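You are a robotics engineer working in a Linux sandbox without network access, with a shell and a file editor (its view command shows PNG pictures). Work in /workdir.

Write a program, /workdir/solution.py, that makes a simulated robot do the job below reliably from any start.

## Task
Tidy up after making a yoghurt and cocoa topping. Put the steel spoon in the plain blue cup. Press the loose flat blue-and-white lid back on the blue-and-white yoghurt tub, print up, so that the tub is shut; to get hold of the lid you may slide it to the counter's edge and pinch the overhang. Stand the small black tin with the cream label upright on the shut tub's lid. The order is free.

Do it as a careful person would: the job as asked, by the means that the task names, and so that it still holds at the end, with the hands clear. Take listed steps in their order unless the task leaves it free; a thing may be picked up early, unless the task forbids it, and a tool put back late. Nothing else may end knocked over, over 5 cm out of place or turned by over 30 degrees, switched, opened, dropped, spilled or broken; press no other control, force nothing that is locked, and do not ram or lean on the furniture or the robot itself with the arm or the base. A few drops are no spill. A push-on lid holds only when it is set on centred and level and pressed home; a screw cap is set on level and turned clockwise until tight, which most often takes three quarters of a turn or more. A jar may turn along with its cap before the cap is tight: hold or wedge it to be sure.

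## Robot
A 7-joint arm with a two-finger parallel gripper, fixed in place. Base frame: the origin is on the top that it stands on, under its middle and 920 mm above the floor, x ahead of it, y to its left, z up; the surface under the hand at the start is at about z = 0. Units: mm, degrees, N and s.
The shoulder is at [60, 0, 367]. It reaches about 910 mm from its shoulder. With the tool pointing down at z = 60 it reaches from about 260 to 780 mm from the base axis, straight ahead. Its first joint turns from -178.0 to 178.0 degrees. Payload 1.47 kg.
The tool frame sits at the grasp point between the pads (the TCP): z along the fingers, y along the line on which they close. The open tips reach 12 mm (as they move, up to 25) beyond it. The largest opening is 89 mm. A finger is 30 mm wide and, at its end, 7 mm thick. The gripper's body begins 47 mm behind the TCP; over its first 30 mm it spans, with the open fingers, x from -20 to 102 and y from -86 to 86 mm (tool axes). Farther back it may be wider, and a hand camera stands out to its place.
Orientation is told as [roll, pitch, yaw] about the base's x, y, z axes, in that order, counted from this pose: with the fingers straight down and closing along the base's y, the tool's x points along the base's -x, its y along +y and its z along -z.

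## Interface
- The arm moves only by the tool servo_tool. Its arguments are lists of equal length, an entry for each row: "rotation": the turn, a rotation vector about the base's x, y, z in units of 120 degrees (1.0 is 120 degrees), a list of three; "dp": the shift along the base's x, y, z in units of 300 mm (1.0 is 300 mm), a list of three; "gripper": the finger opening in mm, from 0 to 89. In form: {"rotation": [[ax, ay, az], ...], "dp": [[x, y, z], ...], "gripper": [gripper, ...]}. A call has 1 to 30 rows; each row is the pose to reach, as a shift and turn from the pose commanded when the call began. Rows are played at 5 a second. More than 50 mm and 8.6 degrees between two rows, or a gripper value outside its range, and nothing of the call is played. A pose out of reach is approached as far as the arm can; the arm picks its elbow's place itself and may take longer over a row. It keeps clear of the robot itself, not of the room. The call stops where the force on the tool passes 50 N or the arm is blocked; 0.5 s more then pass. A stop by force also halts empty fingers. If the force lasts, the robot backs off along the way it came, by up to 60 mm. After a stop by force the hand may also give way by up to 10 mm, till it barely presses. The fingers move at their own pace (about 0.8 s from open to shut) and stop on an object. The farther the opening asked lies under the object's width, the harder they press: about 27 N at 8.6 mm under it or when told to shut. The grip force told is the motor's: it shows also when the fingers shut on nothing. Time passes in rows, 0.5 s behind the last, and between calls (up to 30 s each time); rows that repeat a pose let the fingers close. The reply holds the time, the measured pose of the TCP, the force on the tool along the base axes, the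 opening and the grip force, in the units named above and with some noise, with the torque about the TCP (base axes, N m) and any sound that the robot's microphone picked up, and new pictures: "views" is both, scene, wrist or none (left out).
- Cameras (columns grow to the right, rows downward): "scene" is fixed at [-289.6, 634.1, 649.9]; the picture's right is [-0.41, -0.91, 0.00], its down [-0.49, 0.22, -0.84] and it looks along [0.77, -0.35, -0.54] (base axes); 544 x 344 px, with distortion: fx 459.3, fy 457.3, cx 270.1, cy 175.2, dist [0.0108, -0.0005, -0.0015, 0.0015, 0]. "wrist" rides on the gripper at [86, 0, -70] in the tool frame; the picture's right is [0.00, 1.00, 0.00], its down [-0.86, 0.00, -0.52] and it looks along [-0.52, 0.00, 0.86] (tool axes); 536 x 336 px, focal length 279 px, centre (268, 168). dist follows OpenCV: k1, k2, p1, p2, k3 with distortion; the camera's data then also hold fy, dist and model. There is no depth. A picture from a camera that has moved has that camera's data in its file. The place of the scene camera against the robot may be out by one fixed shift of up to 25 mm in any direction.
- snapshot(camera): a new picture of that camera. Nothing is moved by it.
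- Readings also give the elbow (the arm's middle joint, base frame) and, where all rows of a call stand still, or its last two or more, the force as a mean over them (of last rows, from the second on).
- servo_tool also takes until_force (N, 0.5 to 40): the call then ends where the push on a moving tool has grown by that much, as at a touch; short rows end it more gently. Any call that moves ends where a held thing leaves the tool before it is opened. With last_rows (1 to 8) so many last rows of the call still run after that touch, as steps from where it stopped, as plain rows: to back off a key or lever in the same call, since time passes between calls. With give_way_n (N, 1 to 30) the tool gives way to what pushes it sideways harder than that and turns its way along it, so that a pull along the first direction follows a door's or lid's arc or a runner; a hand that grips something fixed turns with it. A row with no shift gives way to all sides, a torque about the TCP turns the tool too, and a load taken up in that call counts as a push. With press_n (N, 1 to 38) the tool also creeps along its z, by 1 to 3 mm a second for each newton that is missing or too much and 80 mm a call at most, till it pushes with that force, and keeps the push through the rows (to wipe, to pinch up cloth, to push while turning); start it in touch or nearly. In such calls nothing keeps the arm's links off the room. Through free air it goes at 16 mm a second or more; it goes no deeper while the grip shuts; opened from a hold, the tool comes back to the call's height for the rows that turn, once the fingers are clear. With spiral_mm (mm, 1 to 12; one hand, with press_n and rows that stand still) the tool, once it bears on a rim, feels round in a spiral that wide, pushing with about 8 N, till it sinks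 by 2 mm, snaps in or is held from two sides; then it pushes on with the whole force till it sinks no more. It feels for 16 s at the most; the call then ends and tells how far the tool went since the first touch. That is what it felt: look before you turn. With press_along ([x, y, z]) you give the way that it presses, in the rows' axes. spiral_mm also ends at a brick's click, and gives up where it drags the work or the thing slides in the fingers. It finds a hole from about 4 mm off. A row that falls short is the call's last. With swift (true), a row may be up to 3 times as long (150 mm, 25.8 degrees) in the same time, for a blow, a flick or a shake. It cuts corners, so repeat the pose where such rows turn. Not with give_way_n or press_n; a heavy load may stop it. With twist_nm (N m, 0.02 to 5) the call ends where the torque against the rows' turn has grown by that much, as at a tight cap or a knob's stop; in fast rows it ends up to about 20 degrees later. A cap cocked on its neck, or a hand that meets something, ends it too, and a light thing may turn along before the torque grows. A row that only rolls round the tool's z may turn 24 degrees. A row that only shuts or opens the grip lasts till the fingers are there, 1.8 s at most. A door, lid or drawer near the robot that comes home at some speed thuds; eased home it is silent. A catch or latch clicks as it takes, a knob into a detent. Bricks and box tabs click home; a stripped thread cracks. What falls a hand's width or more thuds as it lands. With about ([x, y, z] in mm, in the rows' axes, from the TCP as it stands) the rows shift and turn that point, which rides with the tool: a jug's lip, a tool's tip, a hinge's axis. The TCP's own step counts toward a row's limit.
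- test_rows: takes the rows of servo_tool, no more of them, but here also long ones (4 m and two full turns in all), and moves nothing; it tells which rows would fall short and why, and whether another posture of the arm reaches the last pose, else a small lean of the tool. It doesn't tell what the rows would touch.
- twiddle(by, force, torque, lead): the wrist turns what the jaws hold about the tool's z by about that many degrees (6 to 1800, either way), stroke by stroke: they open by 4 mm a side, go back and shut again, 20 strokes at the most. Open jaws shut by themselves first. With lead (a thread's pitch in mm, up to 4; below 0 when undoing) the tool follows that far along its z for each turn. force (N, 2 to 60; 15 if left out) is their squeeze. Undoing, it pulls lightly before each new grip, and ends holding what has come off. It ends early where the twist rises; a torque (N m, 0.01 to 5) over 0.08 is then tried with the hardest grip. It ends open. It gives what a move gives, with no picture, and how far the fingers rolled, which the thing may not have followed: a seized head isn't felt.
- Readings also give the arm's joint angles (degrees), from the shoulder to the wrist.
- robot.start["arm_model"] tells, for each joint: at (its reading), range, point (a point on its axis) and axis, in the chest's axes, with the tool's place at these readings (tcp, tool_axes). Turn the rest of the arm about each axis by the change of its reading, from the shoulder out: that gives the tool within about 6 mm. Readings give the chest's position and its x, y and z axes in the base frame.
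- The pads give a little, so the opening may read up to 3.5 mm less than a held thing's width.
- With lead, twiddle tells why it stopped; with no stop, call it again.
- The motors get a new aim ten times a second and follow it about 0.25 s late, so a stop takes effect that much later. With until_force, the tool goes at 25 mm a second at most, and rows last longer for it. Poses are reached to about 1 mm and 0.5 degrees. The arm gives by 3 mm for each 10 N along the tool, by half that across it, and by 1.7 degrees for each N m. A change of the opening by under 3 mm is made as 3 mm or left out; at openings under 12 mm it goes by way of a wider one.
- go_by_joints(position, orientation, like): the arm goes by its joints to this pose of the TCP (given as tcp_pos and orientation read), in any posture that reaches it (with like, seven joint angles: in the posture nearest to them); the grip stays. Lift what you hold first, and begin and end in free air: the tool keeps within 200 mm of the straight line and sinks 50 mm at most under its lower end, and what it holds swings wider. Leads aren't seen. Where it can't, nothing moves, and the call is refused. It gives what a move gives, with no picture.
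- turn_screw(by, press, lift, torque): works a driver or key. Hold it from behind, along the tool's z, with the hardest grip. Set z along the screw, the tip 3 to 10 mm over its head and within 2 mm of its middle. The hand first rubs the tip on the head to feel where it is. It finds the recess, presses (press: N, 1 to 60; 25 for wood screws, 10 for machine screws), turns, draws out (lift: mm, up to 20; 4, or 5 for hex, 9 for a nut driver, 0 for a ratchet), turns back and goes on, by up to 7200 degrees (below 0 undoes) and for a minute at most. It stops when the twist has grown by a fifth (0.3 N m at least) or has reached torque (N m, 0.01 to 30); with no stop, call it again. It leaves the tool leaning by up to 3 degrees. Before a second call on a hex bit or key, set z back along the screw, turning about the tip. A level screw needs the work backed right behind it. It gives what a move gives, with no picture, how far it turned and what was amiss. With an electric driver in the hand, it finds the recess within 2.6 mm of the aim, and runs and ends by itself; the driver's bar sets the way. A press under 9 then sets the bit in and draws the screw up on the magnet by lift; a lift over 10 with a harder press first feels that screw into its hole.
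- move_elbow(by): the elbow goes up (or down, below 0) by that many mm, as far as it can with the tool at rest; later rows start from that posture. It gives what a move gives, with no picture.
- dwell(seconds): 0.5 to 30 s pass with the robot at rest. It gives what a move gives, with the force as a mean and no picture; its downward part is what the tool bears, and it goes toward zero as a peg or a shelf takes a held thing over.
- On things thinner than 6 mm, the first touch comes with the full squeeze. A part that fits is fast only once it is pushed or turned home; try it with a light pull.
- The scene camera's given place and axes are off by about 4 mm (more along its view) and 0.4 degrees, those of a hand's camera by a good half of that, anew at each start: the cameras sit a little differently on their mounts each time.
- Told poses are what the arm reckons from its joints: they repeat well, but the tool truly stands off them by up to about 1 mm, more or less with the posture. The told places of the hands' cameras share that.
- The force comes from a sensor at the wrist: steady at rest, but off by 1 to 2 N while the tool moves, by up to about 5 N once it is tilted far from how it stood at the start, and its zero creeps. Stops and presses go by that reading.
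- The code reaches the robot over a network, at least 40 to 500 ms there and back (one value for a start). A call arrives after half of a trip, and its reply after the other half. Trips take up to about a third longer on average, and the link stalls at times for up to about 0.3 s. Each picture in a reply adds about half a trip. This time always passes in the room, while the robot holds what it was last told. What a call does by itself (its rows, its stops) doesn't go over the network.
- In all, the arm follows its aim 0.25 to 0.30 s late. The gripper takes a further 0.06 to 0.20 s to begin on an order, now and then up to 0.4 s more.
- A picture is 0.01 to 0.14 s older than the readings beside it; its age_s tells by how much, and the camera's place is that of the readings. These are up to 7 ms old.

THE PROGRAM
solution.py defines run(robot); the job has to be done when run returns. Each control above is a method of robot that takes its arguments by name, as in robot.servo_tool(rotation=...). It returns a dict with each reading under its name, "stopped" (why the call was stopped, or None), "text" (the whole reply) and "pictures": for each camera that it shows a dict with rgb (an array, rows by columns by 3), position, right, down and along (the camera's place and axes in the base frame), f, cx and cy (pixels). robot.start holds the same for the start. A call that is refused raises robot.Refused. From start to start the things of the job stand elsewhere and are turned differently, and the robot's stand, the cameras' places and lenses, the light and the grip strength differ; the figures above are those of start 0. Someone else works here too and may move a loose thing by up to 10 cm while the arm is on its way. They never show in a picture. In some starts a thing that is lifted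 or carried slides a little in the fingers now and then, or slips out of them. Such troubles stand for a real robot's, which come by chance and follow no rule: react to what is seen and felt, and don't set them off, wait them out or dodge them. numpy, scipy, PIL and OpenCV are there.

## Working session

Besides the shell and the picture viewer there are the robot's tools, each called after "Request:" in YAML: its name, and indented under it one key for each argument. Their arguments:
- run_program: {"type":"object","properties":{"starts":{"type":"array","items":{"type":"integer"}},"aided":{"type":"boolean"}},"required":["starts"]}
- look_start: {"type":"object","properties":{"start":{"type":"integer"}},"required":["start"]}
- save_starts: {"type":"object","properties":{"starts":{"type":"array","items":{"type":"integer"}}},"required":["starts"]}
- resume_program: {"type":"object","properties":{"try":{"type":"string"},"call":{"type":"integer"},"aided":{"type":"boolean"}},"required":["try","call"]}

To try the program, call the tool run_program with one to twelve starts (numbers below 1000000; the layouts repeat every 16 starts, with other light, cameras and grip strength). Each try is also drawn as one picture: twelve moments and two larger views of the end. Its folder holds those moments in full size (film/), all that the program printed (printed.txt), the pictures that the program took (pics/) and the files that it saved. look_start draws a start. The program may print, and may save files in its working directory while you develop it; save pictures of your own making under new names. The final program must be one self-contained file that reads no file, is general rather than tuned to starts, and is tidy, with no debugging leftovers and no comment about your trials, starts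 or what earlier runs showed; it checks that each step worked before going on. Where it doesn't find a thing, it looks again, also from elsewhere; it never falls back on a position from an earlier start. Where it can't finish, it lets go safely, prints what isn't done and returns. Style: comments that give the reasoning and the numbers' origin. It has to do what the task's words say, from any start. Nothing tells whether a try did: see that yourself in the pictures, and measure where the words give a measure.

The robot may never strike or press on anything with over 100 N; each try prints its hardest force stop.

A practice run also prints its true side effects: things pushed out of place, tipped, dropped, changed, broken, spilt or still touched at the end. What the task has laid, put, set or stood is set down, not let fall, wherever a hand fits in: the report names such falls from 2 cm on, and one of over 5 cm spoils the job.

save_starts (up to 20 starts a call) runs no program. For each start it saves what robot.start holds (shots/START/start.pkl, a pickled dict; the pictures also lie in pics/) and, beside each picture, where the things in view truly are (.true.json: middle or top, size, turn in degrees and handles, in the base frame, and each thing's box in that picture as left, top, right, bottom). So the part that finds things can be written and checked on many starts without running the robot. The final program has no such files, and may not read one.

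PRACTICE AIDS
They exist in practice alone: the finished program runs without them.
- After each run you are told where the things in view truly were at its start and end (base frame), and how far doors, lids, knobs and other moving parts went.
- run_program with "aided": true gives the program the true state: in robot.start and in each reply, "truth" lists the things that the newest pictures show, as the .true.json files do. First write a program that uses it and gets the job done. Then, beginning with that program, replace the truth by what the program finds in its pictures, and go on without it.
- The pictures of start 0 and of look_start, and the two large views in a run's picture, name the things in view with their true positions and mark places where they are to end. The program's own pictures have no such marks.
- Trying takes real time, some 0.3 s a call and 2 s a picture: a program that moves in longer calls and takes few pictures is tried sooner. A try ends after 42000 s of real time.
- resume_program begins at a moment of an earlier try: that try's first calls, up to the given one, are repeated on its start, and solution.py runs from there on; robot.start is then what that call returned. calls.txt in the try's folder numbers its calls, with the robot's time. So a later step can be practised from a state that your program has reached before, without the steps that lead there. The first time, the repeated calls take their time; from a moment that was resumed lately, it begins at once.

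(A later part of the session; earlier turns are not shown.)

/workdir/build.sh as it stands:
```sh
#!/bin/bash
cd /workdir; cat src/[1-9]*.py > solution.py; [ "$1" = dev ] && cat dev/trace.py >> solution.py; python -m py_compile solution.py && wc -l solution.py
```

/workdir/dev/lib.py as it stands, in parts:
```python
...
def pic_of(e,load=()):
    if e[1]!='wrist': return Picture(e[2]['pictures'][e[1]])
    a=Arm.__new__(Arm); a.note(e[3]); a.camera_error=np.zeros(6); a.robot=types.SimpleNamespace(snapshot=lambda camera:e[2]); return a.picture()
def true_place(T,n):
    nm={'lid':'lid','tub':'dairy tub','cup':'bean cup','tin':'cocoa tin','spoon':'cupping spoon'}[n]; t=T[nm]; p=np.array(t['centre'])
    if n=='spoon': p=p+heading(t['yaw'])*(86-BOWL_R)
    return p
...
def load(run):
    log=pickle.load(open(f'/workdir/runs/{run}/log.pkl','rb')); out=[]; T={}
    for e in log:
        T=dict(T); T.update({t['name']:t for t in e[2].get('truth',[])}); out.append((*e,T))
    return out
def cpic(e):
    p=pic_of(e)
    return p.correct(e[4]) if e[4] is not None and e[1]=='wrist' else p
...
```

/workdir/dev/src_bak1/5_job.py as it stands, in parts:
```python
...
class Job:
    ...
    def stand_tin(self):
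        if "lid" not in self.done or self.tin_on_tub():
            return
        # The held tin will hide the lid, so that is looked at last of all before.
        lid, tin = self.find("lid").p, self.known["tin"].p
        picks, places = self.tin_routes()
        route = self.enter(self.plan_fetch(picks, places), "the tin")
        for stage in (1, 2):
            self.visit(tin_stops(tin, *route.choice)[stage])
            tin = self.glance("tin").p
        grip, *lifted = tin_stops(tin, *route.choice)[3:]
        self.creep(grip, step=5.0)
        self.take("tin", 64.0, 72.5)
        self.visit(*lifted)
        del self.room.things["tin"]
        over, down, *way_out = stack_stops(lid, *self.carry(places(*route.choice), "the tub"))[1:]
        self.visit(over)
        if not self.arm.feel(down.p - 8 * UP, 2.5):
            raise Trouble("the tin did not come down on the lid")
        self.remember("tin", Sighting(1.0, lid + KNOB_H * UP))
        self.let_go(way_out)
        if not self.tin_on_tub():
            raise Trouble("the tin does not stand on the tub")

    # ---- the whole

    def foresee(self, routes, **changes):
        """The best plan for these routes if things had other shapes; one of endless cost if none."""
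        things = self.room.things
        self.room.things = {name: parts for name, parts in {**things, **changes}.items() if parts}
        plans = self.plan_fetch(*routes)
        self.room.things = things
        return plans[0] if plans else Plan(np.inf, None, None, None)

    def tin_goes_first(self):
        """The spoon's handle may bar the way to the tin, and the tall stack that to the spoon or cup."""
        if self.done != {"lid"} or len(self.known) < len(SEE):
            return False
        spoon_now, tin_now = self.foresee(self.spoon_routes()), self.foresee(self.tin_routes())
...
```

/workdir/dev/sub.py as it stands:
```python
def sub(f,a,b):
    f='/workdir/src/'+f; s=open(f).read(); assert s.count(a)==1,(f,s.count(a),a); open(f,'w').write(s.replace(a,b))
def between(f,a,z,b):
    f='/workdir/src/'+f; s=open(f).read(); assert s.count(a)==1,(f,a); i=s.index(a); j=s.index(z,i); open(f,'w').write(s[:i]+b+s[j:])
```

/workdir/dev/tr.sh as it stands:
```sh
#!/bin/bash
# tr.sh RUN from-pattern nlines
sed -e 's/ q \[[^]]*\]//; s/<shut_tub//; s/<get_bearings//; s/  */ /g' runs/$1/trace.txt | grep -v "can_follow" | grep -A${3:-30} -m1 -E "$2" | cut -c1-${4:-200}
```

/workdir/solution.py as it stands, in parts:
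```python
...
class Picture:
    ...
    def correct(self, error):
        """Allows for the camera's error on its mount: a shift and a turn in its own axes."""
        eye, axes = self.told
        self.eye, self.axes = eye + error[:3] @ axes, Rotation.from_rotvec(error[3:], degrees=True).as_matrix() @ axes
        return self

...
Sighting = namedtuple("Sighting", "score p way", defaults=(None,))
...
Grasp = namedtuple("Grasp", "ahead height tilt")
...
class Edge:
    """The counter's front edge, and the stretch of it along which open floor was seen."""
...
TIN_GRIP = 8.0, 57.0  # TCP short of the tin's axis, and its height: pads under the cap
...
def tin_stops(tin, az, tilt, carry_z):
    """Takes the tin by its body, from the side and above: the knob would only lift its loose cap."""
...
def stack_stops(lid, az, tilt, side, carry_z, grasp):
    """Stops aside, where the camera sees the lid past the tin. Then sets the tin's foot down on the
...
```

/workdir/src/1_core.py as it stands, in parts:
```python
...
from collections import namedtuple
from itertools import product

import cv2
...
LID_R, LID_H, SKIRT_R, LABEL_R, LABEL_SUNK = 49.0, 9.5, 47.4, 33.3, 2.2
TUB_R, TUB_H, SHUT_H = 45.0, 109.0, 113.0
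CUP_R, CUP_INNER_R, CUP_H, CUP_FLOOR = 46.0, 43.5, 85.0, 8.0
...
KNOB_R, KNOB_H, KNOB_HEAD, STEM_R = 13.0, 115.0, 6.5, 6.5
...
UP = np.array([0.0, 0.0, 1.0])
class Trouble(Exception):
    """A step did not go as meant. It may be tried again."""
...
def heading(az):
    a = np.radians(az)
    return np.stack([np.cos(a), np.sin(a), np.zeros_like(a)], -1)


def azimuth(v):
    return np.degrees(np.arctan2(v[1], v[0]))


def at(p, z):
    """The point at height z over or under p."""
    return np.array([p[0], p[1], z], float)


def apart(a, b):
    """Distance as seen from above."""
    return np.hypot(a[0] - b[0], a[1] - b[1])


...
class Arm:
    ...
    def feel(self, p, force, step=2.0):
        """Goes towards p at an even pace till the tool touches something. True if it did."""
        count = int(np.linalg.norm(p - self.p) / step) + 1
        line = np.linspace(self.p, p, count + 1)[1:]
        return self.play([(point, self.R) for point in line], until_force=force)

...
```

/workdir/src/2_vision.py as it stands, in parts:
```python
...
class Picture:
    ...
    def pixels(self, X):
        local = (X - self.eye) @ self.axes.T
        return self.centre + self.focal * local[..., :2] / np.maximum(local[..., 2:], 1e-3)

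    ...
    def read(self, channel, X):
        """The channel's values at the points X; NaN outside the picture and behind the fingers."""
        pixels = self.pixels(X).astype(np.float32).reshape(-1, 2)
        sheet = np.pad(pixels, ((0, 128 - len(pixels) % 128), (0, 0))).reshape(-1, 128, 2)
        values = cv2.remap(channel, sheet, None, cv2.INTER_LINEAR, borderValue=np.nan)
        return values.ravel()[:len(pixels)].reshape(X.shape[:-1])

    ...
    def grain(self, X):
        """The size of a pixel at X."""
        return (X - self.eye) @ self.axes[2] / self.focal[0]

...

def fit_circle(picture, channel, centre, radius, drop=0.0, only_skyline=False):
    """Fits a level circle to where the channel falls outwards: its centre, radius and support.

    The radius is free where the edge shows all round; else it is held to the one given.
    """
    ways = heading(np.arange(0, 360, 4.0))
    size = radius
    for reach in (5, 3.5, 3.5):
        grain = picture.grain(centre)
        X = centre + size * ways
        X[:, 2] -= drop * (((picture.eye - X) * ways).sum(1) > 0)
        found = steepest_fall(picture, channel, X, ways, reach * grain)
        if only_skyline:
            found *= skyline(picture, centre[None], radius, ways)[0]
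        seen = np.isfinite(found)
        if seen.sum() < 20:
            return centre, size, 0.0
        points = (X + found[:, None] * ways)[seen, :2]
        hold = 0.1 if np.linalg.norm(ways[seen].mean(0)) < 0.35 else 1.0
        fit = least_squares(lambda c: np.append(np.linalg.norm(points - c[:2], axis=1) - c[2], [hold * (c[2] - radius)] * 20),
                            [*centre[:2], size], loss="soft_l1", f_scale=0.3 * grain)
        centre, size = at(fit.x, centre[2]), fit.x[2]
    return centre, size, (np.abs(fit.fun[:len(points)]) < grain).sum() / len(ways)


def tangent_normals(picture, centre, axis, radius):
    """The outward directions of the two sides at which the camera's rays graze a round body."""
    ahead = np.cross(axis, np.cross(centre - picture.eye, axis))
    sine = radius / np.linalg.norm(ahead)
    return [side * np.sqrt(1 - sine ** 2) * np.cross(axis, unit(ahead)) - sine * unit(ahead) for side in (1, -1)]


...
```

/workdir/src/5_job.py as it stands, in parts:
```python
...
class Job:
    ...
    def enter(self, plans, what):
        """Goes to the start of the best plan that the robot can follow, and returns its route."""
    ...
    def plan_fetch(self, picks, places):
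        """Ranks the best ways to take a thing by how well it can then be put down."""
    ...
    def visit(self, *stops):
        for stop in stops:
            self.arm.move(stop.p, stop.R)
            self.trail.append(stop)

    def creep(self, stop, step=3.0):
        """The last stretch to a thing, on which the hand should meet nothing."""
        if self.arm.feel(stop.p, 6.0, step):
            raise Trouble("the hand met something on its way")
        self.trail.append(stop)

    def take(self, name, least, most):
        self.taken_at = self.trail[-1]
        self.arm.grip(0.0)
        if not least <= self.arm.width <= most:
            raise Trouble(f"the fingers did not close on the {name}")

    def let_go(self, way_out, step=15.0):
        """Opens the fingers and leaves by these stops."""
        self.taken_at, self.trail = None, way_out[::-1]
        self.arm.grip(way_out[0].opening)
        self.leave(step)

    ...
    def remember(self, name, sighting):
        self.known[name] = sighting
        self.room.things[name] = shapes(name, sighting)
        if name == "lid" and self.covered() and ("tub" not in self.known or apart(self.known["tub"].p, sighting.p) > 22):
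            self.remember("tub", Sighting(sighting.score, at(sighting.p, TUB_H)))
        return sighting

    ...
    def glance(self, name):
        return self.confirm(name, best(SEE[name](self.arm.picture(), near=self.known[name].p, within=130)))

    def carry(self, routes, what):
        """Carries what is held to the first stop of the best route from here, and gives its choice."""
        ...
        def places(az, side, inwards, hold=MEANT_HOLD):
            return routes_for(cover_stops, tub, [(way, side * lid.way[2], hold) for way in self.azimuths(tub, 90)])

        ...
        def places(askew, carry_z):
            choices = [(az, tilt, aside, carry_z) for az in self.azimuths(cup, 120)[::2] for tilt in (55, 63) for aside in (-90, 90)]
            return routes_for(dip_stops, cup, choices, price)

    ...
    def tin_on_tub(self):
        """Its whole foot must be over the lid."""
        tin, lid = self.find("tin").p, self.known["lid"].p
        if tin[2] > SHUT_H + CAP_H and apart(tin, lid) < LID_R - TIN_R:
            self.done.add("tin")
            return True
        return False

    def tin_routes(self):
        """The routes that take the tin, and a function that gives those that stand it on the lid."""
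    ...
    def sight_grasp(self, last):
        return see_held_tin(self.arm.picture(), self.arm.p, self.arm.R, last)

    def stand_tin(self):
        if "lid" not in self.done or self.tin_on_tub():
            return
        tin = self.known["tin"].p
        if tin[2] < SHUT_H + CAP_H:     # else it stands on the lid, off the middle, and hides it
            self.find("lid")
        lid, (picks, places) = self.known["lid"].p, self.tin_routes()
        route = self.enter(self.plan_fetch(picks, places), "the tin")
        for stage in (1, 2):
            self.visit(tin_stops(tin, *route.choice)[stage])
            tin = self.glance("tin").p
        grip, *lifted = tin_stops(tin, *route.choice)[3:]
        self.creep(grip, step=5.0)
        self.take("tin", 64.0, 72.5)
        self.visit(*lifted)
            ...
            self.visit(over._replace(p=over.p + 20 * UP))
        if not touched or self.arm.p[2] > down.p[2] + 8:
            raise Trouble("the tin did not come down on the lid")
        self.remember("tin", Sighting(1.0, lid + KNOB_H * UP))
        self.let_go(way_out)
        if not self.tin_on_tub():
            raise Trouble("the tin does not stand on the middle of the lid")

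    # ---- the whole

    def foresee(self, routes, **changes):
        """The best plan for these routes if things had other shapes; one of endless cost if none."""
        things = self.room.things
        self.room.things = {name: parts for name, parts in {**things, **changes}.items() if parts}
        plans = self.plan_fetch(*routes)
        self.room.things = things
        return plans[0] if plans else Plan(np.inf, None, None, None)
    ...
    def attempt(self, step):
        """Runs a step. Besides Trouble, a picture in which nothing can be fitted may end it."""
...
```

View /tmp/a.png

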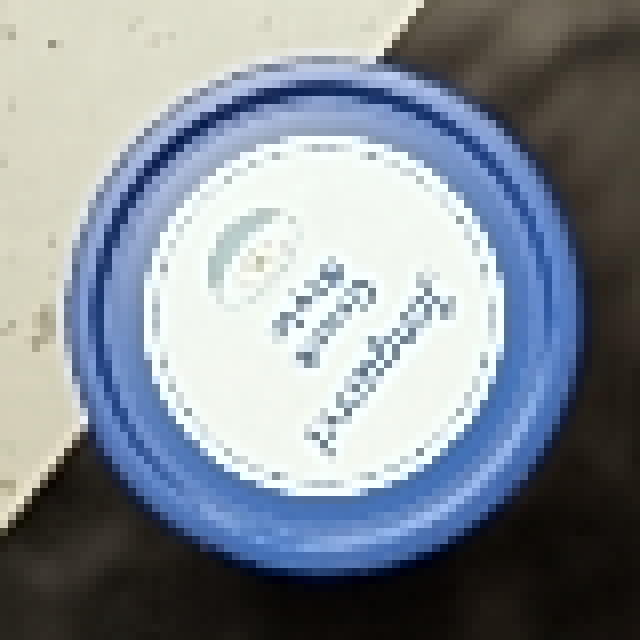

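```bash
cd /workdir; cat dev/ev1.py; ls runs | sed 's/_start.*//' | uniq -c | tail -15; du -sh runs; df -h /workdir | tail -1
```

```text
exec(open('/workdir/dev/lib.py').read())
import time
close=dict(lid=0,spoon=5,cup=6,tin=7,tub=8)
names=sys.argv[1:] or list(SEE)
for n in names:
    t0=time.time(); G=[]; C=[]; B=[]; E=[]
    for s,log,T in surveys():
        p=true_place(T,n); good=[]; bad=(0,None); err=None
        for i,e in enumerate(log):
            P=pic_of(e); g=0
            for x in SEE[n](P):
                if apart(x.p,p)<14 and (n!='lid' or x.way[2]>0):
                    if x.score>g:
                        g=x.score
                        if i==close[n]: err=apart(x.p,p)
                elif x.score>bad[0]: bad=(round(float(x.score),2),s,i,P.pixels(x.p).round().tolist(),round(apart(x.p,p)))
            good.append(g)
        G.append(max(good[:5])); C.append(good[close[n]]); B.append(bad); E.append(err or 0)
    print(n,'survey',np.sort(G)[:4].round(2),'close',np.sort(C)[:4].round(2),'err',np.sort(E)[-2:].round(1),'false',sorted(B,key=lambda b:-b[0])[:3],round((time.time()-t0)/144,2),'s/pic')
      1 040
      1 041
      1 042
      1 043
      1 044
      1 045
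      1 046
      6 047
      7 048
      1 049
      8 050
      9 051
      1 052
      1 053
      1 054
2.4G	runs
/dev/vda        252G  3.8G   78G   5% /
```

```bash
cd /workdir; cat > dev/ev10.py <<'E'
exec(open('/workdir/dev/lib.py').read())
import inspect
src=open('/workdir/src/2_vision.py').read(); old=src[src.index('def fit_circle'):src.index('def tangent_normals')]
V={'now':old}
for h in (3,): V[f'h{h}']=old.replace("hold = 0.1 if np.linalg.norm(ways[seen].mean(0)) < 0.35 else 1.0",f"hold = {h} if reach == 5 else 0.1 if np.linalg.norm(ways[seen].mean(0)) < 0.35 else 1.0")
F={}
for k,v in V.items(): exec(v); F[k]=fit_circle
rng=np.random.default_rng(0); out={(k,n):[] for k in F for n in ('lid','tub','cup','tin')}
for d in sorted(glob.glob('/workdir/runs/04[78]_*')+glob.glob('/workdir/runs/05[01]_*')):
    try: L=load(os.path.basename(d))
    except Exception as e: continue
    for i,e in enumerate(L):
        if e[1]!='wrist' or 'view<find' not in e[0] and 'glance' not in e[0]: continue
        pic=cpic(e); T={t['name']:t for t in e[2].get('truth',[])}
        for n,nm in (('lid','lid'),('tub','dairy tub'),('cup','bean cup'),('tin','cocoa tin')):
            if nm not in T or T[nm]['tilt']>1: continue
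            c=np.array(T[nm]['centre']); T2=e[5]
            if n=='lid':
                if apart(c,T2['cocoa tin']['centre'])<60 or (c[2]>10 and abs(c[2]-110)>4): continue
                z=(LID_H if c[2]<10 else SHUT_H)-LABEL_SUNK; a=(pic.grey,LABEL_R); kw={}
            elif n=='tub':
                if T2['lid']['centre'][2]>20: continue
                z=TUB_H; a=(pic.grey,TUB_R); kw=dict(only_skyline=True)
            elif n=='cup': z=CUP_H; a=(pic.grey,CUP_INNER_R); kw=dict(only_skyline=True)
            else: z=KNOB_H+SHUT_H*(c[2]>100); a=(-pic.blue*pic.grey,KNOB_R); kw=dict(drop=6)
            c=at(c,z); u=pic.pixels(c)
            if np.abs(u-pic.centre).max()>70: continue
            for _ in range(2):
                c0=c+at(rng.normal(0,1.0*pic.grain(c),2),0)
                for k in F:
                    q,r,s=F[k](pic,a[0],c0,a[1],**kw); out[k,n].append((apart(q,c),r/a[1]-1,s))
for (k,n),v in sorted(out.items(),key=lambda x:x[0][::-1]):
    v=np.array(v); print(n,k,len(v),'err',np.percentile(v[:,0],[50,90,99,100]).round(1),'size',np.percentile(v[:,1],[0,1,50,99,100]).round(3),'support',np.percentile(v[:,2],[0,1,10,50]).round(2))
E
time python dev/ev10.py
```

```text
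cup h3 254 err [ 1.3  4.5  9.8 10.5] size [-0.009 -0.009  0.     0.052  0.053] support [0.   0.   0.21 0.68]
cup now 254 err [ 1.3  5.   9.9 11.4] size [-0.009 -0.009  0.     0.052  0.053] support [0.   0.   0.22 0.68]
lid h3 306 err [1.2 2.  2.8 2.9] size [0.002 0.003 0.01  0.025 0.028] support [0.66 0.69 1.   1.  ]
lid now 306 err [1.2 2.1 2.9 3.9] size [0.002 0.003 0.01  0.028 0.101] support [0.66 0.68 1.   1.  ]
tin h3 276 err [1.2 2.5 7.1 9.2] size [-0.054 -0.05  -0.007  0.021  0.021] support [0.   0.11 0.69 1.  ]
tin now 276 err [ 1.2  2.5  6.1 10.3] size [-0.095 -0.086 -0.007  0.021  0.021] support [0.   0.11 0.7  1.  ]
tub h3 62 err [1.3 2.  2.3 2.3] size [-0.001 -0.001  0.004  0.014  0.014] support [0.96 0.96 1.   1.  ]
tub now 62 err [1.3 2.  2.3 2.3] size [-0.001 -0.001  0.004  0.014  0.014] support [0.96 0.96 1.   1.  ]
real	0m23.123s
user	0m21.350s
sys	0m0.455s
```

```bash
cd /workdir; python - <<'E'
exec(open('dev/sub.py').read())
sub('2_vision.py','''    The radius is free where the edge shows all round; else it is held to the one given.
''','''    The radius is held to the one given, firmly in the first wide search, which may find other edges
    too. After that it is free where the edge shows all round.
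''')
sub('2_vision.py','''    for reach in (5, 3.5, 3.5):
''','''    for reach, least_hold in ((5, 3.0), (3.5, 0.1), (3.5, 0.1)):
''')
sub('2_vision.py','hold = 0.1 if np.linalg.norm(ways[seen].mean(0)) < 0.35 else 1.0','hold = max(least_hold, np.linalg.norm(ways[seen].mean(0)) > 0.35)')
E
sed -i 's/^for h in (3,).*//; s/out\[k,n\].append((apart(q,c),r\/a\[1\]-1,s))/out[k,n].append((apart(q,c),r\/a[1]-1,s)); apart(q,c)>4.5 and _==0 and print(os.path.basename(d),i,e[0],n,(q-c).round(1),round(s,2))/' dev/ev10.py; python dev/ev10.py; ./build.sh dev
```

```text
047_start38 19 56 glance<cover_tub<shut_tub cup [-5.   6.3  0. ] 0.17
047_start38 19 56 glance<cover_tub<shut_tub tin [ 7.  -4.6  0. ] 0.33
047_start40 32 82 glance<cover_tub<shut_tub cup [-4.9  5.1  0. ] 0.23
047_start41 19 56 glance<cover_tub<shut_tub cup [ 0.1 -7.   0. ] 0.11
047_start42 19 56 glance<cover_tub<shut_tub cup [-1.5 10.4  0. ] 0.3
048_start38 21 60 glance<cover_tub<shut_tub cup [-8.3  4.9  0. ] 0.16
048_start38 21 60 glance<cover_tub<shut_tub tin [ 5.9 -3.4  0. ] 0.3
048_start41 21 60 glance<cover_tub<shut_tub cup [ 1.8 -6.6  0. ] 0.24
048_start46 21 60 glance<cover_tub<shut_tub tin [-2.2  6.2  0. ] 0.16
050_start52 21 60 glance<cover_tub<shut_tub cup [6.6 1.7 0. ] 0.17
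050_start53 21 60 glance<cover_tub<shut_tub cup [-6.1  4.9  0. ] 0.27
051_start56 39 99 glance<cover_tub<shut_tub cup [-3.8  5.9  0. ] 0.27
051_start57 21 60 glance<cover_tub<shut_tub cup [-2.6  8.6  0. ] 0.2
051_start58 21 60 glance<cover_tub<shut_tub cup [2.4 6.1 0. ] 0.17
051_start61 21 60 glance<cover_tub<shut_tub cup [-8.   2.2  0. ] 0.14
051_start62 21 60 glance<cover_tub<shut_tub cup [-5.5  4.1  0. ] 0.23
051_start62 21 60 glance<cover_tub<shut_tub tin [ 1.2 -6.1  0. ] 0.13
cup now 254 err [ 1.3  4.5  9.8 10.5] size [-0.009 -0.009  0.     0.052  0.053] support [0.   0.   0.21 0.68]
lid now 306 err [1.2 2.  2.8 2.9] size [0.002 0.003 0.01  0.025 0.028] support [0.66 0.69 1.   1.  ]
tin now 276 err [1.2 2.5 7.1 9.2] size [-0.054 -0.05  -0.007  0.021  0.021] support [0.   0.11 0.69 1.  ]
tub now 62 err [1.3 2.  2.3 2.3] size [-0.001 -0.001  0.004  0.014  0.014] support [0.96 0.96 1.   1.  ]
1683 solution.py
```

Request:
run_program:
  starts: [57,60,62]
  aided: true

```text
start 57: the program ran to its end; ended at 413 s after 181 calls; force stops 0; side effects: none; picture: runs/055_start57/film.png
truly, at the start (base frame, mm): cupping spoon middle [513.0, -1.0, 7.0], turned 3.0 degrees; bean cup middle [690.0, -188.0, 43.0], turned -3.0 degrees; dairy tub middle [738.0, 272.0, 55.0], turned 55.0 degrees; cocoa tin middle [890.0, -107.0, 43.0], turned -44.0 degrees; lid middle [635.0, 168.0, 5.0], turned -135.0 degrees; kettle lid middle [529.0, -342.0, 215.0], turned to -0.0 degrees (shut 0.0, open 82.0); kettle middle [516.0, -367.0, 114.0], turned -115.0 degrees; kettle switch middle [419.0, -348.0, 38.0], turned to -0.0 degrees (shut 0.0, open 14.0); kettle base middle [530.0, -339.0, 12.0], turned -115.0 degrees; coffee box middle [769.0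, -291.0, 85.0], turned -143.0 degrees
truly, at the end (base frame, mm): cupping spoon middle [691.0, -221.0, 74.0], turned 86.0 degrees; bean cup middle [690.0, -188.0, 43.0], turned -3.0 degrees; dairy tub middle [738.0, 272.0, 55.0], turned 55.0 degrees; cocoa tin middle [739.0, 272.0, 155.0], turned -48.0 degrees; lid middle [738.0, 272.0, 108.0], turned -112.0 degrees; cocoa tin lid middle [739.0, 272.0, 213.0], turned -48.0 degrees
truly, parts that move: kettle lid turns from 0 (shut) to 82 (open) degrees: -0 at the start, -0 to -0 on the way, -0 at the end; kettle switch turns from 0 (shut) to 14 (open) degrees: -0 at the start, -0 to -0 on the way, -0 at the end; bottle fridge door turns from 0 (shut) to 100 (open) degrees: 0 at the start, 0 to 0 on the way, 0 at the end
stow_spoon: the spoon is not where it was
All is done.

start 60: the program ran to its end; ended at 432 s after 180 calls; force stops 0; side effects: none; picture: runs/055_start60/film.png
truly, at the start (base frame, mm): cupping spoon middle [351.0, -428.0, 7.0], turned 90.0 degrees; bean cup middle [499.0, -252.0, 43.0], turned -80.0 degrees; dairy tub middle [190.0, -195.0, 55.0], turned 121.0 degrees; cocoa tin middle [480.0, -2.0, 43.0], turned 103.0 degrees; lid middle [236.0, -334.0, 5.0], turned -45.0 degrees; cocoa tin lid middle [480.0, -2.0, 100.0], turned 103.0 degrees; coffee box middle [695.0, -200.0, 85.0], turned -53.0 degrees; recipe block middle [368.0, 127.0, 95.0], turned -45.0 degrees; kettle lid middle [746.0, -441.0, 215.0], turned to -0.0 degrees (shut 0.0, open 82.0)
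truly, at the end (base frame, mm): cupping spoon middle [531.0, -236.0, 74.0], turned -152.0 degrees; bean cup middle [499.0, -250.0, 43.0], turned -82.0 degrees; lid middle [190.0, -195.0, 108.0], turned -38.0 degrees; cocoa tin lid middle [192.0, -195.0, 213.0], turned 54.0 degrees
truly, parts that move: kettle lid turns from 0 (shut) to 82 (open) degrees: -0 at the start, -0 to -0 on the way, -0 at the end; kettle switch turns from 0 (shut) to 14 (open) degrees: -0 at the start, -0 to -0 on the way, -0 at the end; shop grinder run switch turns from 8 (shut) to -8 (open) degrees: 8 at the start, 8 to 8 on the way, 8 at the end; bottle fridge door turns from 0 (shut) to 100 (open) degrees: 0 at the start, 0 to 0 on the way, 0 at the end
All is done.

start 62: the program ran to its end; ended at 348 s after 163 calls; force stops 0; side effects: none; picture: runs/055_start62/film.png
truly, at the start (base frame, mm): cupping spoon middle [611.0, 34.0, 7.0], turned 55.0 degrees; bean cup middle [776.0, 46.0, 43.0], turned 51.0 degrees; dairy tub middle [837.0, 262.0, 55.0], turned 136.0 degrees; cocoa tin middle [728.0, -163.0, 43.0], turned -25.0 degrees; lid middle [696.0, 229.0, 5.0], turned -135.0 degrees
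truly, at the end (base frame, mm): cupping spoon middle [807.0, 34.0, 73.0], turned 159.0 degrees; bean cup middle [776.0, 46.0, 43.0], turned 51.0 degrees; cocoa tin lid middle [838.0, 261.0, 213.0], turned 12.0 degrees
truly, parts that move: kettle lid turns from 0 (shut) to 82 (open) degrees: -0 at the start, -0 to -0 on the way, -0 at the end; kettle switch turns from 0 (shut) to 14 (open) degrees: -0 at the start, -0 to -0 on the way, -0 at the end
All is done.
```

```bash
cd /workdir; for s in 57 60 62; do dev/tr.sh 055_start$s "plans the tin" 60 170 | grep -v "seen cup\|seen spoon"; echo; done
```

```text
 plans the tin [(33.8, [-36.0, 66.0, 245.0]), (35.0, [-36.0, 66.0, 290.0]), (35.5, [-26.0, 66.0, 245.0]), (36.8, [-26.0, 66.0, 290.0])] [ -3. 54. 2. 69. -99. 32. 115.] ca
126 jump<stand_tin t 284.7 [793.5, -34.1, 310.2] F [-0.1, 0.0, 2.2] w 88.8 
127 grip<stand_tin t 286.2 [793.6, -33.8, 310.3] F [-0.3, -0.1, 2.5] w 84.0 
129 move<visit<stand_tin t 290.0 [825.5, -57.4, 109.3] F [-0.2, 0.1, 2.7] w 84.0 
130 glance<stand_tin PIC 33 
 seen tin [ 890.2 -104.3 115. ] 0.89 err [0.2 2.7]
131 move<visit<stand_tin t 292.8 [846.6, -72.9, 76.9] F [0.0, 0.0, 2.8] w 84.0 
132 glance<stand_tin PIC 34 
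 seen tin [ 890.6 -104.7 115. ] 0.89 err [0.6 2.3]
133 feel<creep<stand_tin t 297.1 [883.9, -100.2, 56.7] F [-0.4, 0.0, 2.4] w 84.0 
134 grip<take<stand_tin t 299.4 [883.9, -100.0, 57.0] F [-0.5, 0.0, 3.0] w 68.9 
135 move<visit<stand_tin t 300.9 [884.4, -99.7, 87.1] F [0.0, 0.1, 1.1] w 68.9 [cocoa tin [ 891 -106 73] tilt 0 yaw -44.0] [cocoa tin lid [ 891 -106 130] tilt 0 yaw -44.0
136 move<visit<stand_tin t 303.8 [867.9, -87.8, 245.2] F [0.2, 0.2, 1.4] w 68.9 [cocoa tin [874 -94 231] tilt 0 yaw -45.0] [cocoa tin lid [874 -95 288] tilt 0 yaw -45.0]
137 sight_grasp<stand_tin PIC 35 [cocoa tin [874 -95 231] tilt 0 yaw -45.0]
 grasp [ 8. 57. 66.]
139 move<visit<carry<stand_tin t 311.3 [580.2, 187.8, 244.9] F [-0.2, 0.0, 1.4] w 68.4 [cocoa tin [586 182 230] tilt 1 yaw -48.0] [cocoa tin lid [587 181 288] tilt 1 yaw 
140 glance<stand_tin PIC 36 [cocoa tin [587 181 230] tilt 1 yaw -48.0]
 seen lid [737.9 274. 113. ] 1.00 err [-0.1 2. ]
141 move<visit<stand_tin t 315.2 [731.8, 278.4, 220.0] F [-0.4, -0.1, 1.1] w 68.4 [cocoa tin [738 272 205] tilt 0 yaw -48.0] [cocoa tin lid [738 271 263] tilt 0 yaw -48.0
142 feel<stand_tin t 321.9 [732.9, 278.0, 170.4] F [0.1, 0.0, 2.9] w 68.4 stopped in row 29: the force on the tool changed by as much [cocoa tin [739 271 156] tilt 0 yaw 
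143 sight_grasp<stand_tin PIC 37 
 grasp [ 8. 57. 66.]
 seen tin [738.4 273.3 228. ] 1.00 err [-0.6 2.3]
144 grip<let_go<stand_tin t 325.2 [732.9, 278.0, 170.4] F [-0.2, 0.0, 2.5] w 88.3 [cocoa tin [739 272 155] tilt 0 yaw -48.0] [cocoa tin lid [739 272 213] tilt 0 yaw -48.0
145 move<leave<let_go<stand_tin t 327.3 [673.7, 330.6, 204.2] F [0.2, 0.1, 2.3] w 88.8 
146 move<leave<let_go<stand_tin t 329.9 [658.9, 343.4, 340.5] F [0.1, -0.1, 2.4] w 88.8 
147 jump<view<find<tin_on_tub<stand_tin t 333.3 [703.6, 259.7, 373.6] F [0.4, 0.7, 1.3] w 88.8 
148 view<find<tin_on_tub<stand_tin PIC 38 
 seen tin [739.9 273.4 228. ] 1.00 err [0.9 1.4]
149 jump<view<find<spoon_in_cup<stow_spoon t 338.2 [655.0, -177.9, 315.4] F [0.3, 0.3, 1.2] w 88.8 
150 view<find<spoon_in_cup<stow_spoon PIC 39 
151 jump<view<find<stow_spoon t 342.7 [540.1, 4.3, 316.0] F [0.2, 0.4, 1.2] w 88.8 
152 view<find<stow_spoon PIC 40 
153 jump<view<find<stow_spoon t 346.6 [582.9, 37.9, 315.1] F [0.0, 0.2, 1.0] w 88.3 
154 view<find<stow_spoon PIC 41 
 plans the spoon [(67.4, [6, 260]), (69.0, [6, 330]), (88.6, [0, 260]), (90.2, [0, 330])] [ 3. 2. -0. 126. 0. 52. 168.] cam [-0.13 -0.07 -4.24 0.21 -0.1 -0.06]
155 jump<stow_spoon t 354.2 [528.0, 25.1, 310.5] F [0.2, 0.2, 0.2] w 88.8 
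156 grip<stow_spoon t 356.1 [527.8, 25.4, 310.6] F [0.2, 0.2, 0.3] w 29.5 
158 move<visit<stow_spoon t 359.1 [526.4, 25.3, 168.8] F [0.1, 0.2, 0.0] w 29.5 
159 glance<stow_spoon PIC 42 
160 move<visit<stow_spoon t 361.9 [516.6, 23.7, 68.7] F [0.2, 0.0, 0.3] w 29.5 
161 glance<stow_spoon PIC 43 
162 feel<stow_spoon t 368.5 [516.7, 23.0, 25.0] F [0.0, -0.1, 0.7] w 29.5 stopped in row 23: the force on the tool changed by as much 
163 move<visit<stow_spoon t 369.7 [516.5, 23.4, 26.4] F [-0.1, 0.2, 0.3] w 29.5 
164 grip<take<stow_spoon t 371.4 [516.5, 23.4, 26.5] F [-0.3, 0.2, 0.3] w 4.1 [cupping spoon [554 31 8] tilt 25 yaw 13.0]
165 move<visit<stow_spoon t 374.9 [516.6, 24.6, 260.3] F [-0.1, 0.4, -0.1] w 4.1 [cupping spoon [553 33 242] tilt 23 yaw 13.0]
167 move<visit<carry<stow_spoon t 380.3 [601.7, -82.2, 259.3] F [-0.7, -0.4, 1.3] w 4.1 [cupping spoon [602 -83 217] tilt 65 yaw 85.0]
168 glance<stow_spoon PIC 44 
169 move<visit<stow_spoon t 384.2 [690.9, -218.2, 227.7] F [-0.6, -0.1, 1.0] w 4.1 [cupping spoon [ 692 -218 185] tilt 65 yaw 85.0]
170 feel<stow_spoon t 388.4 [690.6, -212.3, 151.6] F [-0.5, -0.4, 1.4] w 4.1 [cupping spoon [ 691 -213 109] tilt 65 yaw 85.0]
171 feel<stow_spoon t 392.7 [691.0, -211.7, 122.2] F [-0.6, -0.3, 1.8] w 4.1 stopped in row 17: the force on the tool changed by as much [cupping spoon [ 692 -212 80] til
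172 grip<let_go<stow_spoon t 394.6 [691.0, -211.8, 122.1] F [-0.4, -0.4, 1.5] w 30.0 [cupping spoon [ 691 -221 74] tilt 58 yaw 86.0]
173 move<leave<let_go<stow_spoon t 396.4 [690.7, -172.6, 147.3] F [-0.6, -0.4, 1.8] w 30.0 

 plans the tin [(53.5, [92.0, 54.0, 245.0]), (55.9, [82.0, 60.0, 245.0]), (56.1, [72.0, 60.0, 245.0]), (57.2, [82.0, 60.0, 290.0])] [ -31. 17. 4. 119. 45. 81. -142.] cam 
154 jump<stand_tin t 376.5 [488.3, -112.6, 309.8] F [-0.4, -0.2, 0.3] w 88.4 
155 grip<stand_tin t 378.0 [487.4, -114.1, 309.3] F [-0.4, 0.1, 0.5] w 83.7 
157 move<visit<stand_tin t 381.5 [484.8, -74.2, 124.7] F [-0.2, 0.2, 0.7] w 83.7 
158 glance<stand_tin PIC 43 
 seen tin [481.7 0.7 115. ] 0.81 err [1.7 2.7]
159 move<visit<stand_tin t 384.4 [484.1, -47.3, 86.1] F [-0.4, -0.1, 0.6] w 83.7 
160 glance<stand_tin PIC 44 
 seen tin [482.1 -2.2 115. ] 0.89 err [ 2.1 -0.2]
161 feel<creep<stand_tin t 388.9 [481.9, -10.1, 57.2] F [-0.1, -0.1, 0.4] w 83.7 
162 grip<take<stand_tin t 391.2 [482.1, -10.5, 57.5] F [-0.4, -0.4, 1.2] w 69.2 [cocoa tin [481 -2 43] tilt 0 yaw 102.0] [cocoa tin lid [481 -2 100] tilt 0 yaw 102.0]
163 move<visit<stand_tin t 392.5 [482.2, -10.4, 86.5] F [-0.2, 0.2, -1.2] w 69.2 [cocoa tin [481 -1 71] tilt 0 yaw 102.0] [cocoa tin lid [481 -1 129] tilt 0 yaw 102.0]
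164 move<visit<stand_tin t 395.3 [483.3, -30.7, 245.4] F [-0.3, 0.0, -1.0] w 69.2 [cocoa tin [483 -22 230] tilt 0 yaw 102.0] [cocoa tin lid [482 -22 288] tilt 0 yaw 102.0
165 sight_grasp<stand_tin PIC 45 [cocoa tin lid [483 -22 288] tilt 0 yaw 102.0]
 grasp [ 8. 57. 54.]
167 move<visit<carry<stand_tin t 402.7 [282.9, -333.8, 245.2] F [0.5, 0.1, -1.1] w 69.2 [cocoa tin [ 288 -327 230] tilt 1 yaw 55.0] [cocoa tin lid [ 289 -327 288] tilt 1 
168 glance<stand_tin PIC 46 [cocoa tin lid [ 289 -326 287] tilt 1 yaw 55.0]
 seen lid [ 191.8 -195. 113. ] 1.00 err [1.8 0. ]
169 move<visit<stand_tin t 407.0 [186.7, -200.3, 219.7] F [0.3, -0.3, -0.8] w 69.2 [cocoa tin [ 192 -194 204] tilt 0 yaw 54.0] [cocoa tin lid [ 192 -194 262] tilt 0 yaw 5
170 feel<stand_tin t 413.3 [186.7, -201.0, 170.9] F [-0.2, -0.1, 0.9] w 69.2 stopped in row 27: the force on the tool changed by as much [cocoa tin [ 192 -195 156] tilt 0
171 sight_grasp<stand_tin PIC 47 
 grasp [ 8. 57. 54.]
 seen tin [ 192.3 -195.4 228. ] 1.00 err [ 0.3 -0.4]
172 grip<let_go<stand_tin t 416.8 [186.7, -200.9, 170.8] F [0.4, -0.2, 0.4] w 88.9 [cocoa tin [ 192 -195 155] tilt 0 yaw 54.0]
173 move<leave<let_go<stand_tin t 418.9 [137.3, -249.3, 219.9] F [0.6, 0.2, 0.4] w 88.9 
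174 move<leave<let_go<stand_tin t 421.3 [123.4, -263.2, 340.3] F [0.1, -0.4, 0.0] w 88.9 
175 jump<view<find<tin_on_tub<stand_tin t 423.1 [161.5, -216.4, 373.6] F [0.2, -0.1, 0.1] w 88.9 
176 view<find<tin_on_tub<stand_tin PIC 48 
 seen tin [ 194.2 -195.1 228. ] 1.00 err [ 2.2 -0.1]
177 jump<view<find<spoon_in_cup<look_over t 427.1 [469.9, -268.7, 315.4] F [0.1, 0.0, 0.4] w 88.9 
178 view<find<spoon_in_cup<look_over PIC 49 
179 jump<view<find<tin_on_tub<look_over t 431.6 [162.8, -216.8, 373.5] F [0.5, 0.1, 0.1] w 88.9 
180 view<find<tin_on_tub<look_over PIC 50 
 seen tin [ 194.3 -195. 228. ] 1.00 err [2.3 0. ]
cpu 106.623056761

 plans the tin [(33.6, [-59.0, 66.0, 245.0]), (34.5, [-49.0, 66.0, 245.0]), (34.6, [-69.0, 66.0, 245.0]), (34.8, [-59.0, 66.0, 290.0])] [ 4. 34. -5. 102. -91. 51. 131.] c
137 jump<stand_tin t 296.3 [667.0, -59.9, 309.4] F [0.8, 0.1, -0.3] w 88.8 
138 grip<stand_tin t 297.7 [666.6, -59.2, 310.1] F [0.8, 0.1, -0.1] w 84.0 
140 move<visit<stand_tin t 301.1 [686.6, -95.3, 108.7] F [1.1, 0.4, 0.0] w 84.0 
141 glance<stand_tin PIC 35 
 seen tin [ 727.8 -164.3 115. ] 0.67 err [-0.2 -1.3]
142 move<visit<stand_tin t 303.6 [700.7, -117.7, 77.8] F [0.9, 0.2, 0.0] w 84.0 
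143 glance<stand_tin PIC 36 
 seen tin [ 727.6 -164.5 115. ] 0.63 err [-0.4 -1.5]
144 feel<creep<stand_tin t 307.5 [722.9, -158.6, 56.6] F [1.1, 0.3, -0.1] w 84.0 
145 grip<take<stand_tin t 309.1 [722.9, -158.2, 56.7] F [1.0, 0.3, -0.1] w 66.9 [cocoa tin [ 727 -164 43] tilt 0 yaw -25.0] [cocoa tin lid [ 727 -164 100] tilt 0 yaw -25.
146 move<visit<stand_tin t 310.4 [723.8, -157.2, 87.1] F [0.9, 0.5, -1.2] w 66.9 [cocoa tin [ 727 -163 73] tilt 0 yaw -25.0] [cocoa tin lid [ 727 -163 130] tilt 0 yaw -25
147 move<visit<stand_tin t 313.0 [713.4, -139.9, 244.9] F [0.8, 0.2, -1.0] w 66.9 [cocoa tin [ 717 -146 231] tilt 0 yaw -25.0] [cocoa tin lid [ 717 -146 288] tilt 0 yaw -
148 sight_grasp<stand_tin PIC 37 
 grasp [ 8. 57. 66.]
150 move<visit<carry<stand_tin t 318.6 [713.0, 130.4, 245.5] F [1.0, 0.0, -1.0] w 66.9 [cocoa tin [720 128 231] tilt 0 yaw 12.0] [cocoa tin lid [720 128 289] tilt 0 yaw 1
151 glance<stand_tin PIC 38 [cocoa tin [720 127 231] tilt 0 yaw 12.0]
 seen lid [837.4 261.1 113. ] 1.00 err [ 0.4 -0.9]
152 move<visit<stand_tin t 322.1 [830.4, 263.6, 219.9] F [0.6, 0.2, -1.1] w 66.9 [cocoa tin [837 261 206] tilt 0 yaw 12.0] [cocoa tin lid [837 261 263] tilt 0 yaw 12.0]
153 feel<stand_tin t 328.5 [831.2, 263.8, 170.1] F [1.1, 0.0, 0.5] w 66.9 stopped in row 28: the force on the tool changed by as much [cocoa tin [838 261 156] tilt 0 yaw 
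154 sight_grasp<stand_tin PIC 39 
 grasp [ 8. 57. 66.]
 seen tin [837.6 261. 228. ] 1.00 err [-0.4 0. ]
155 grip<let_go<stand_tin t 331.5 [831.3, 263.7, 170.0] F [1.0, -0.2, 0.2] w 88.8 [cocoa tin [838 261 155] tilt 0 yaw 12.0]
156 move<leave<let_go<stand_tin t 333.5 [758.2, 294.9, 204.3] F [1.1, 0.2, -0.1] w 88.8 
157 move<leave<let_go<stand_tin t 335.9 [740.4, 303.1, 340.0] F [0.9, 0.2, -0.3] w 88.8 
158 jump<view<find<tin_on_tub<stand_tin t 339.1 [802.2, 249.2, 372.7] F [0.9, -0.1, 0.1] w 88.8 
159 view<find<tin_on_tub<stand_tin PIC 40 
 seen tin [838.1 260. 228. ] 1.00 err [ 0.1 -1. ]
160 jump<view<find<spoon_in_cup<look_over t 342.7 [738.9, 42.2, 315.5] F [0.8, 0.2, 0.2] w 88.8 
161 view<find<spoon_in_cup<look_over PIC 41 
162 jump<view<find<tin_on_tub<look_over t 347.1 [802.8, 247.1, 374.2] F [0.4, -0.6, 0.0] w 88.8 
163 view<find<tin_on_tub<look_over PIC 42 
 seen tin [838. 260.1 228. ] 1.00 err [-0. -0.9]
cpu 74.981009673
```

```bash
cd /workdir; python - <<'E'
exec(open('dev/sub.py').read())
between('5_job.py','''        lid, (picks, places) = self.known["lid"].p''','    # ---- the whole','''        picks, places = self.tin_routes()
        route = self.enter(self.plan_fetch(picks, places), "the tin")
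        for stage in (1, 2):
            self.visit(tin_stops(tin, *route.choice)[stage])
            tin = self.glance("tin").p
        grip, *lifted = tin_stops(tin, *route.choice)[3:]
        self.creep(grip, step=5.0)
        self.take("tin", 64.0, 72.5)
        self.visit(*lifted)
        del self.room.things["tin"]
        self.set_tin_down(partial(places, *route.choice), Grasp(*TIN_GRIP, route.choice[1]))
        if not self.tin_on_tub():
            raise Trouble("the tin does not stand on the middle of the lid")

    def set_tin_down(self, places, grasp):
        """The tin may slip at any time. If it has by the time it touches, it is lifted and aimed anew."""
        lid, grasp = self.known["lid"].p, self.sight_grasp(grasp)
        for _ in range(4):
            choice = self.carry(places(grasp), "the tub")
            self.glance("lid")      # a check only: the look from above is the better one
            over, down, *way_out = stack_stops(lid, *choice)[1:]
            self.visit(over)
            touched = self.arm.feel(down.p - 8 * UP, 2.5)
            meant, grasp = grasp, self.sight_grasp(grasp)
            if grasp is meant:
                break
            self.visit(over._replace(p=over.p + 20 * UP))
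        if not touched or self.arm.p[2] > down.p[2] + 8:
            raise Trouble("the tin did not come down on the lid")
        self.remember("tin", Sighting(1.0, lid + KNOB_H * UP))
        self.let_go(way_out)

''')
sub('1_core.py','from itertools import product\n','from functools import partial\nfrom itertools import product\n')
E
cat dev/exp_head.py | head -30
cat > /tmp/t.py <<'E'
exec(open('/workdir/dev/lib.py').read())
for n in (57,60,62):
    L=load(f'051_start{n}'); err=L[-1][4]; lid=np.array(L[2][5]['lid']['centre'],float)
    pics=[pic_of(e).correct(err) for e in L if e[1]=='wrist' and ('survey<get' in e[0] or 'calibrate' in e[0])]
    edge=Edge(pics,lid); T=L[-1][5]
    pickle.dump((edge.__dict__,err,{k:true_place(T,k) for k in ('lid','cup')}),open(f'/workdir/dev/state_{n}.pkl','wb')); print(edge.__dict__)
E
python /tmp/t.py
cat > dev/exp7.py <<'E'
import pickle
def _run0(robot):
    job=Job(robot); a=job.arm; a.opening=0.0
    n,blind=open('/workdir/dev/exp7.txt').read().split('\n')[int(open('/workdir/dev/exp7.i').read())].split(); open('/workdir/dev/exp7.i','r+').write(str(int(open('/workdir/dev/exp7.i').read())+1))
    d,a.camera_error,P=pickle.load(open(f'/workdir/dev/state_{n}.pkl','rb')); job.room.edge=Edge.__new__(Edge); job.room.edge.__dict__=d
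    job.remember('lid',Sighting(1,at(P['lid'],SHUT_H),UP)); job.remember('cup',Sighting(1,at(P['cup'],CUP_H))); job.done={'lid'}
    az,tilt=azimuth(a.R[:,2]),np.degrees(np.arccos(-a.R[2,2])); tin=at(a.p+8*heading(az),KNOB_H); job.remember('tin',Sighting(1,tin))
    stops=tin_stops(tin,az,tilt,235); job.trail=stops[:4]; job.taken_at=stops[3]; picks,places=job.tin_routes()
    job.visit(*stops[4:]); del job.room.things['tin']
    if blind=='1':
        f=job.sight_grasp
        def once(g): job.sight_grasp=f; return g
        job.sight_grasp=once
    job.attempt(lambda: job.set_tin_down(partial(places,az,tilt,245),Grasp(8,57,tilt)))
    print(job.tin_on_tub())
E
printf "57 0\n60 1\n62 0\n62 1\n" > dev/exp7.txt; echo 0 > dev/exp7.i; ./build.sh dev; cat dev/exp7.py >> solution.py
```

```text
import json as _js
def next_params():
    q=_js.load(open('/workdir/dev/queue.json')); _js.dump(q[1:],open('/workdir/dev/queue.json','w')); return q[0]
def say(*a): print(*a,file=open('/workdir/dev/exp.log','a'))
class Tr:
    def __init__(s,r): s.r=r; s.start=r.start; s.Refused=r.Refused; s.T={t['name']:t for t in r.start.get('truth',[])}
    def __getattr__(s,k):
        def call(**kw):
            r=getattr(s.r,k)(**kw); s.T.update({t['name']:t for t in r.get('truth',[])}); return r
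        return call
    def st(s):
        l,t=s.T['lid'],s.T['dairy tub']; return f"lid {np.array(l['centre']).astype(int)} t{l['tilt']:.0f} tub {np.array(t['centre'])[:2].astype(int)} t{t['tilt']:.0f}"
{'point': array([577.20614736, 223.79836627,   0.        ]), 'inward': array([ 0.70982724, -0.70437586, -0.        ]), 'floor_grey': np.float32(0.969468), 'span': array([-390,  700])}
{'point': array([ 181.68155985, -390.24305399,    0.        ]), 'inward': array([0.70833242, 0.70587903, 0.        ]), 'floor_grey': np.float32(0.8563591), 'span': array([-320,  580])}
{'point': array([639.05343404, 284.02095407,   0.        ]), 'inward': array([ 0.70733768, -0.7068758 , -0.        ]), 'floor_grey': np.float32(0.97249794), 'span': array([-430,  700])}
1688 solution.py
```

Request:
resume_program:
  try: "051_start57"
  call: 147
  aided: true

```text
start 57: the program ran to its end; ended at 379 s after 14 calls; force stops 0; side effects: none; picture: runs/056_start57/film.png
truly, at the start (base frame, mm): cupping spoon middle [513.0, -1.0, 7.0], turned 3.0 degrees; bean cup middle [690.0, -188.0, 43.0], turned -3.0 degrees; dairy tub middle [738.0, 272.0, 55.0], turned 55.0 degrees; cocoa tin middle [890.0, -107.0, 43.0], turned -44.0 degrees; lid middle [635.0, 168.0, 5.0], turned -135.0 degrees; kettle lid middle [529.0, -342.0, 215.0], turned to -0.0 degrees (shut 0.0, open 82.0); kettle middle [516.0, -367.0, 114.0], turned -115.0 degrees; kettle switch middle [419.0, -348.0, 38.0], turned to -0.0 degrees (shut 0.0, open 14.0); kettle base middle [530.0, -339.0, 12.0], turned -115.0 degrees; coffee box middle [769.0, -291.0, 85.0], turned -143.0 degrees
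truly, at the end (base frame, mm): cupping spoon middle [691.0, -220.0, 73.0], turned 85.0 degrees; bean cup middle [690.0, -188.0, 43.0], turned -3.0 degrees; dairy tub middle [738.0, 272.0, 55.0], turned 55.0 degrees; cocoa tin middle [738.0, 271.0, 155.0], turned -49.0 degrees; lid middle [738.0, 272.0, 108.0], turned -117.0 degrees; cocoa tin lid middle [738.0, 271.0, 213.0], turned -49.0 degrees
truly, parts that move: kettle lid turns from 0 (shut) to 82 (open) degrees: -0 at the start, -0 to -0 on the way, -0 at the end; kettle switch turns from 0 (shut) to 14 (open) degrees: -0 at the start, -0 to -0 on the way, -0 at the end
True
```

Request:
resume_program:
  try: "051_start60"
  call: 152
  aided: true

```text
start 60: the program ran to its end; ended at 412 s after 13 calls; force stops 0; side effects: none; picture: runs/057_start60/film.png
truly, at the start (base frame, mm): cupping spoon middle [351.0, -428.0, 7.0], turned 90.0 degrees; bean cup middle [499.0, -252.0, 43.0], turned -80.0 degrees; dairy tub middle [190.0, -195.0, 55.0], turned 121.0 degrees; cocoa tin middle [480.0, -2.0, 43.0], turned 103.0 degrees; lid middle [236.0, -334.0, 5.0], turned -45.0 degrees; cocoa tin lid middle [480.0, -2.0, 100.0], turned 103.0 degrees; coffee box middle [695.0, -200.0, 85.0], turned -53.0 degrees; recipe block middle [368.0, 127.0, 95.0], turned -45.0 degrees; kettle lid middle [746.0, -441.0, 215.0], turned to -0.0 degrees (shut 0.0, open 82.0)
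truly, at the end (base frame, mm): cupping spoon middle [355.0, -428.0, 7.0], turned 91.0 degrees; bean cup middle [499.0, -252.0, 43.0], turned -80.0 degrees; cocoa tin lid middle [189.0, -195.0, 213.0], turned 59.0 degrees
truly, parts that move: kettle lid turns from 0 (shut) to 82 (open) degrees: -0 at the start, -0 to -0 on the way, -0 at the end
True
```

Request:
resume_program:
  try: "051_start62"
  call: 139
  aided: true

```text
start 62: the program ran to its end; ended at 339 s after 14 calls; force stops 0; side effects: none; picture: runs/058_start62/film.png
truly, at the start (base frame, mm): cupping spoon middle [611.0, 34.0, 7.0], turned 55.0 degrees; bean cup middle [776.0, 46.0, 43.0], turned 51.0 degrees; dairy tub middle [837.0, 262.0, 55.0], turned 136.0 degrees; cocoa tin middle [728.0, -163.0, 43.0], turned -25.0 degrees; lid middle [696.0, 229.0, 5.0], turned -135.0 degrees
truly, at the end (base frame, mm): cupping spoon middle [539.0, 57.0, 7.0], turned 85.0 degrees; bean cup middle [776.0, 46.0, 43.0], turned 51.0 degrees; cocoa tin lid middle [837.0, 261.0, 213.0], turned 12.0 degrees
truly, parts that move: kettle lid turns from 0 (shut) to 82 (open) degrees: -0 at the start, -0 to -0 on the way, -0 at the end; kettle switch turns from 0 (shut) to 14 (open) degrees: -0 at the start, -0 to -0 on the way, -0 at the end
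True
```

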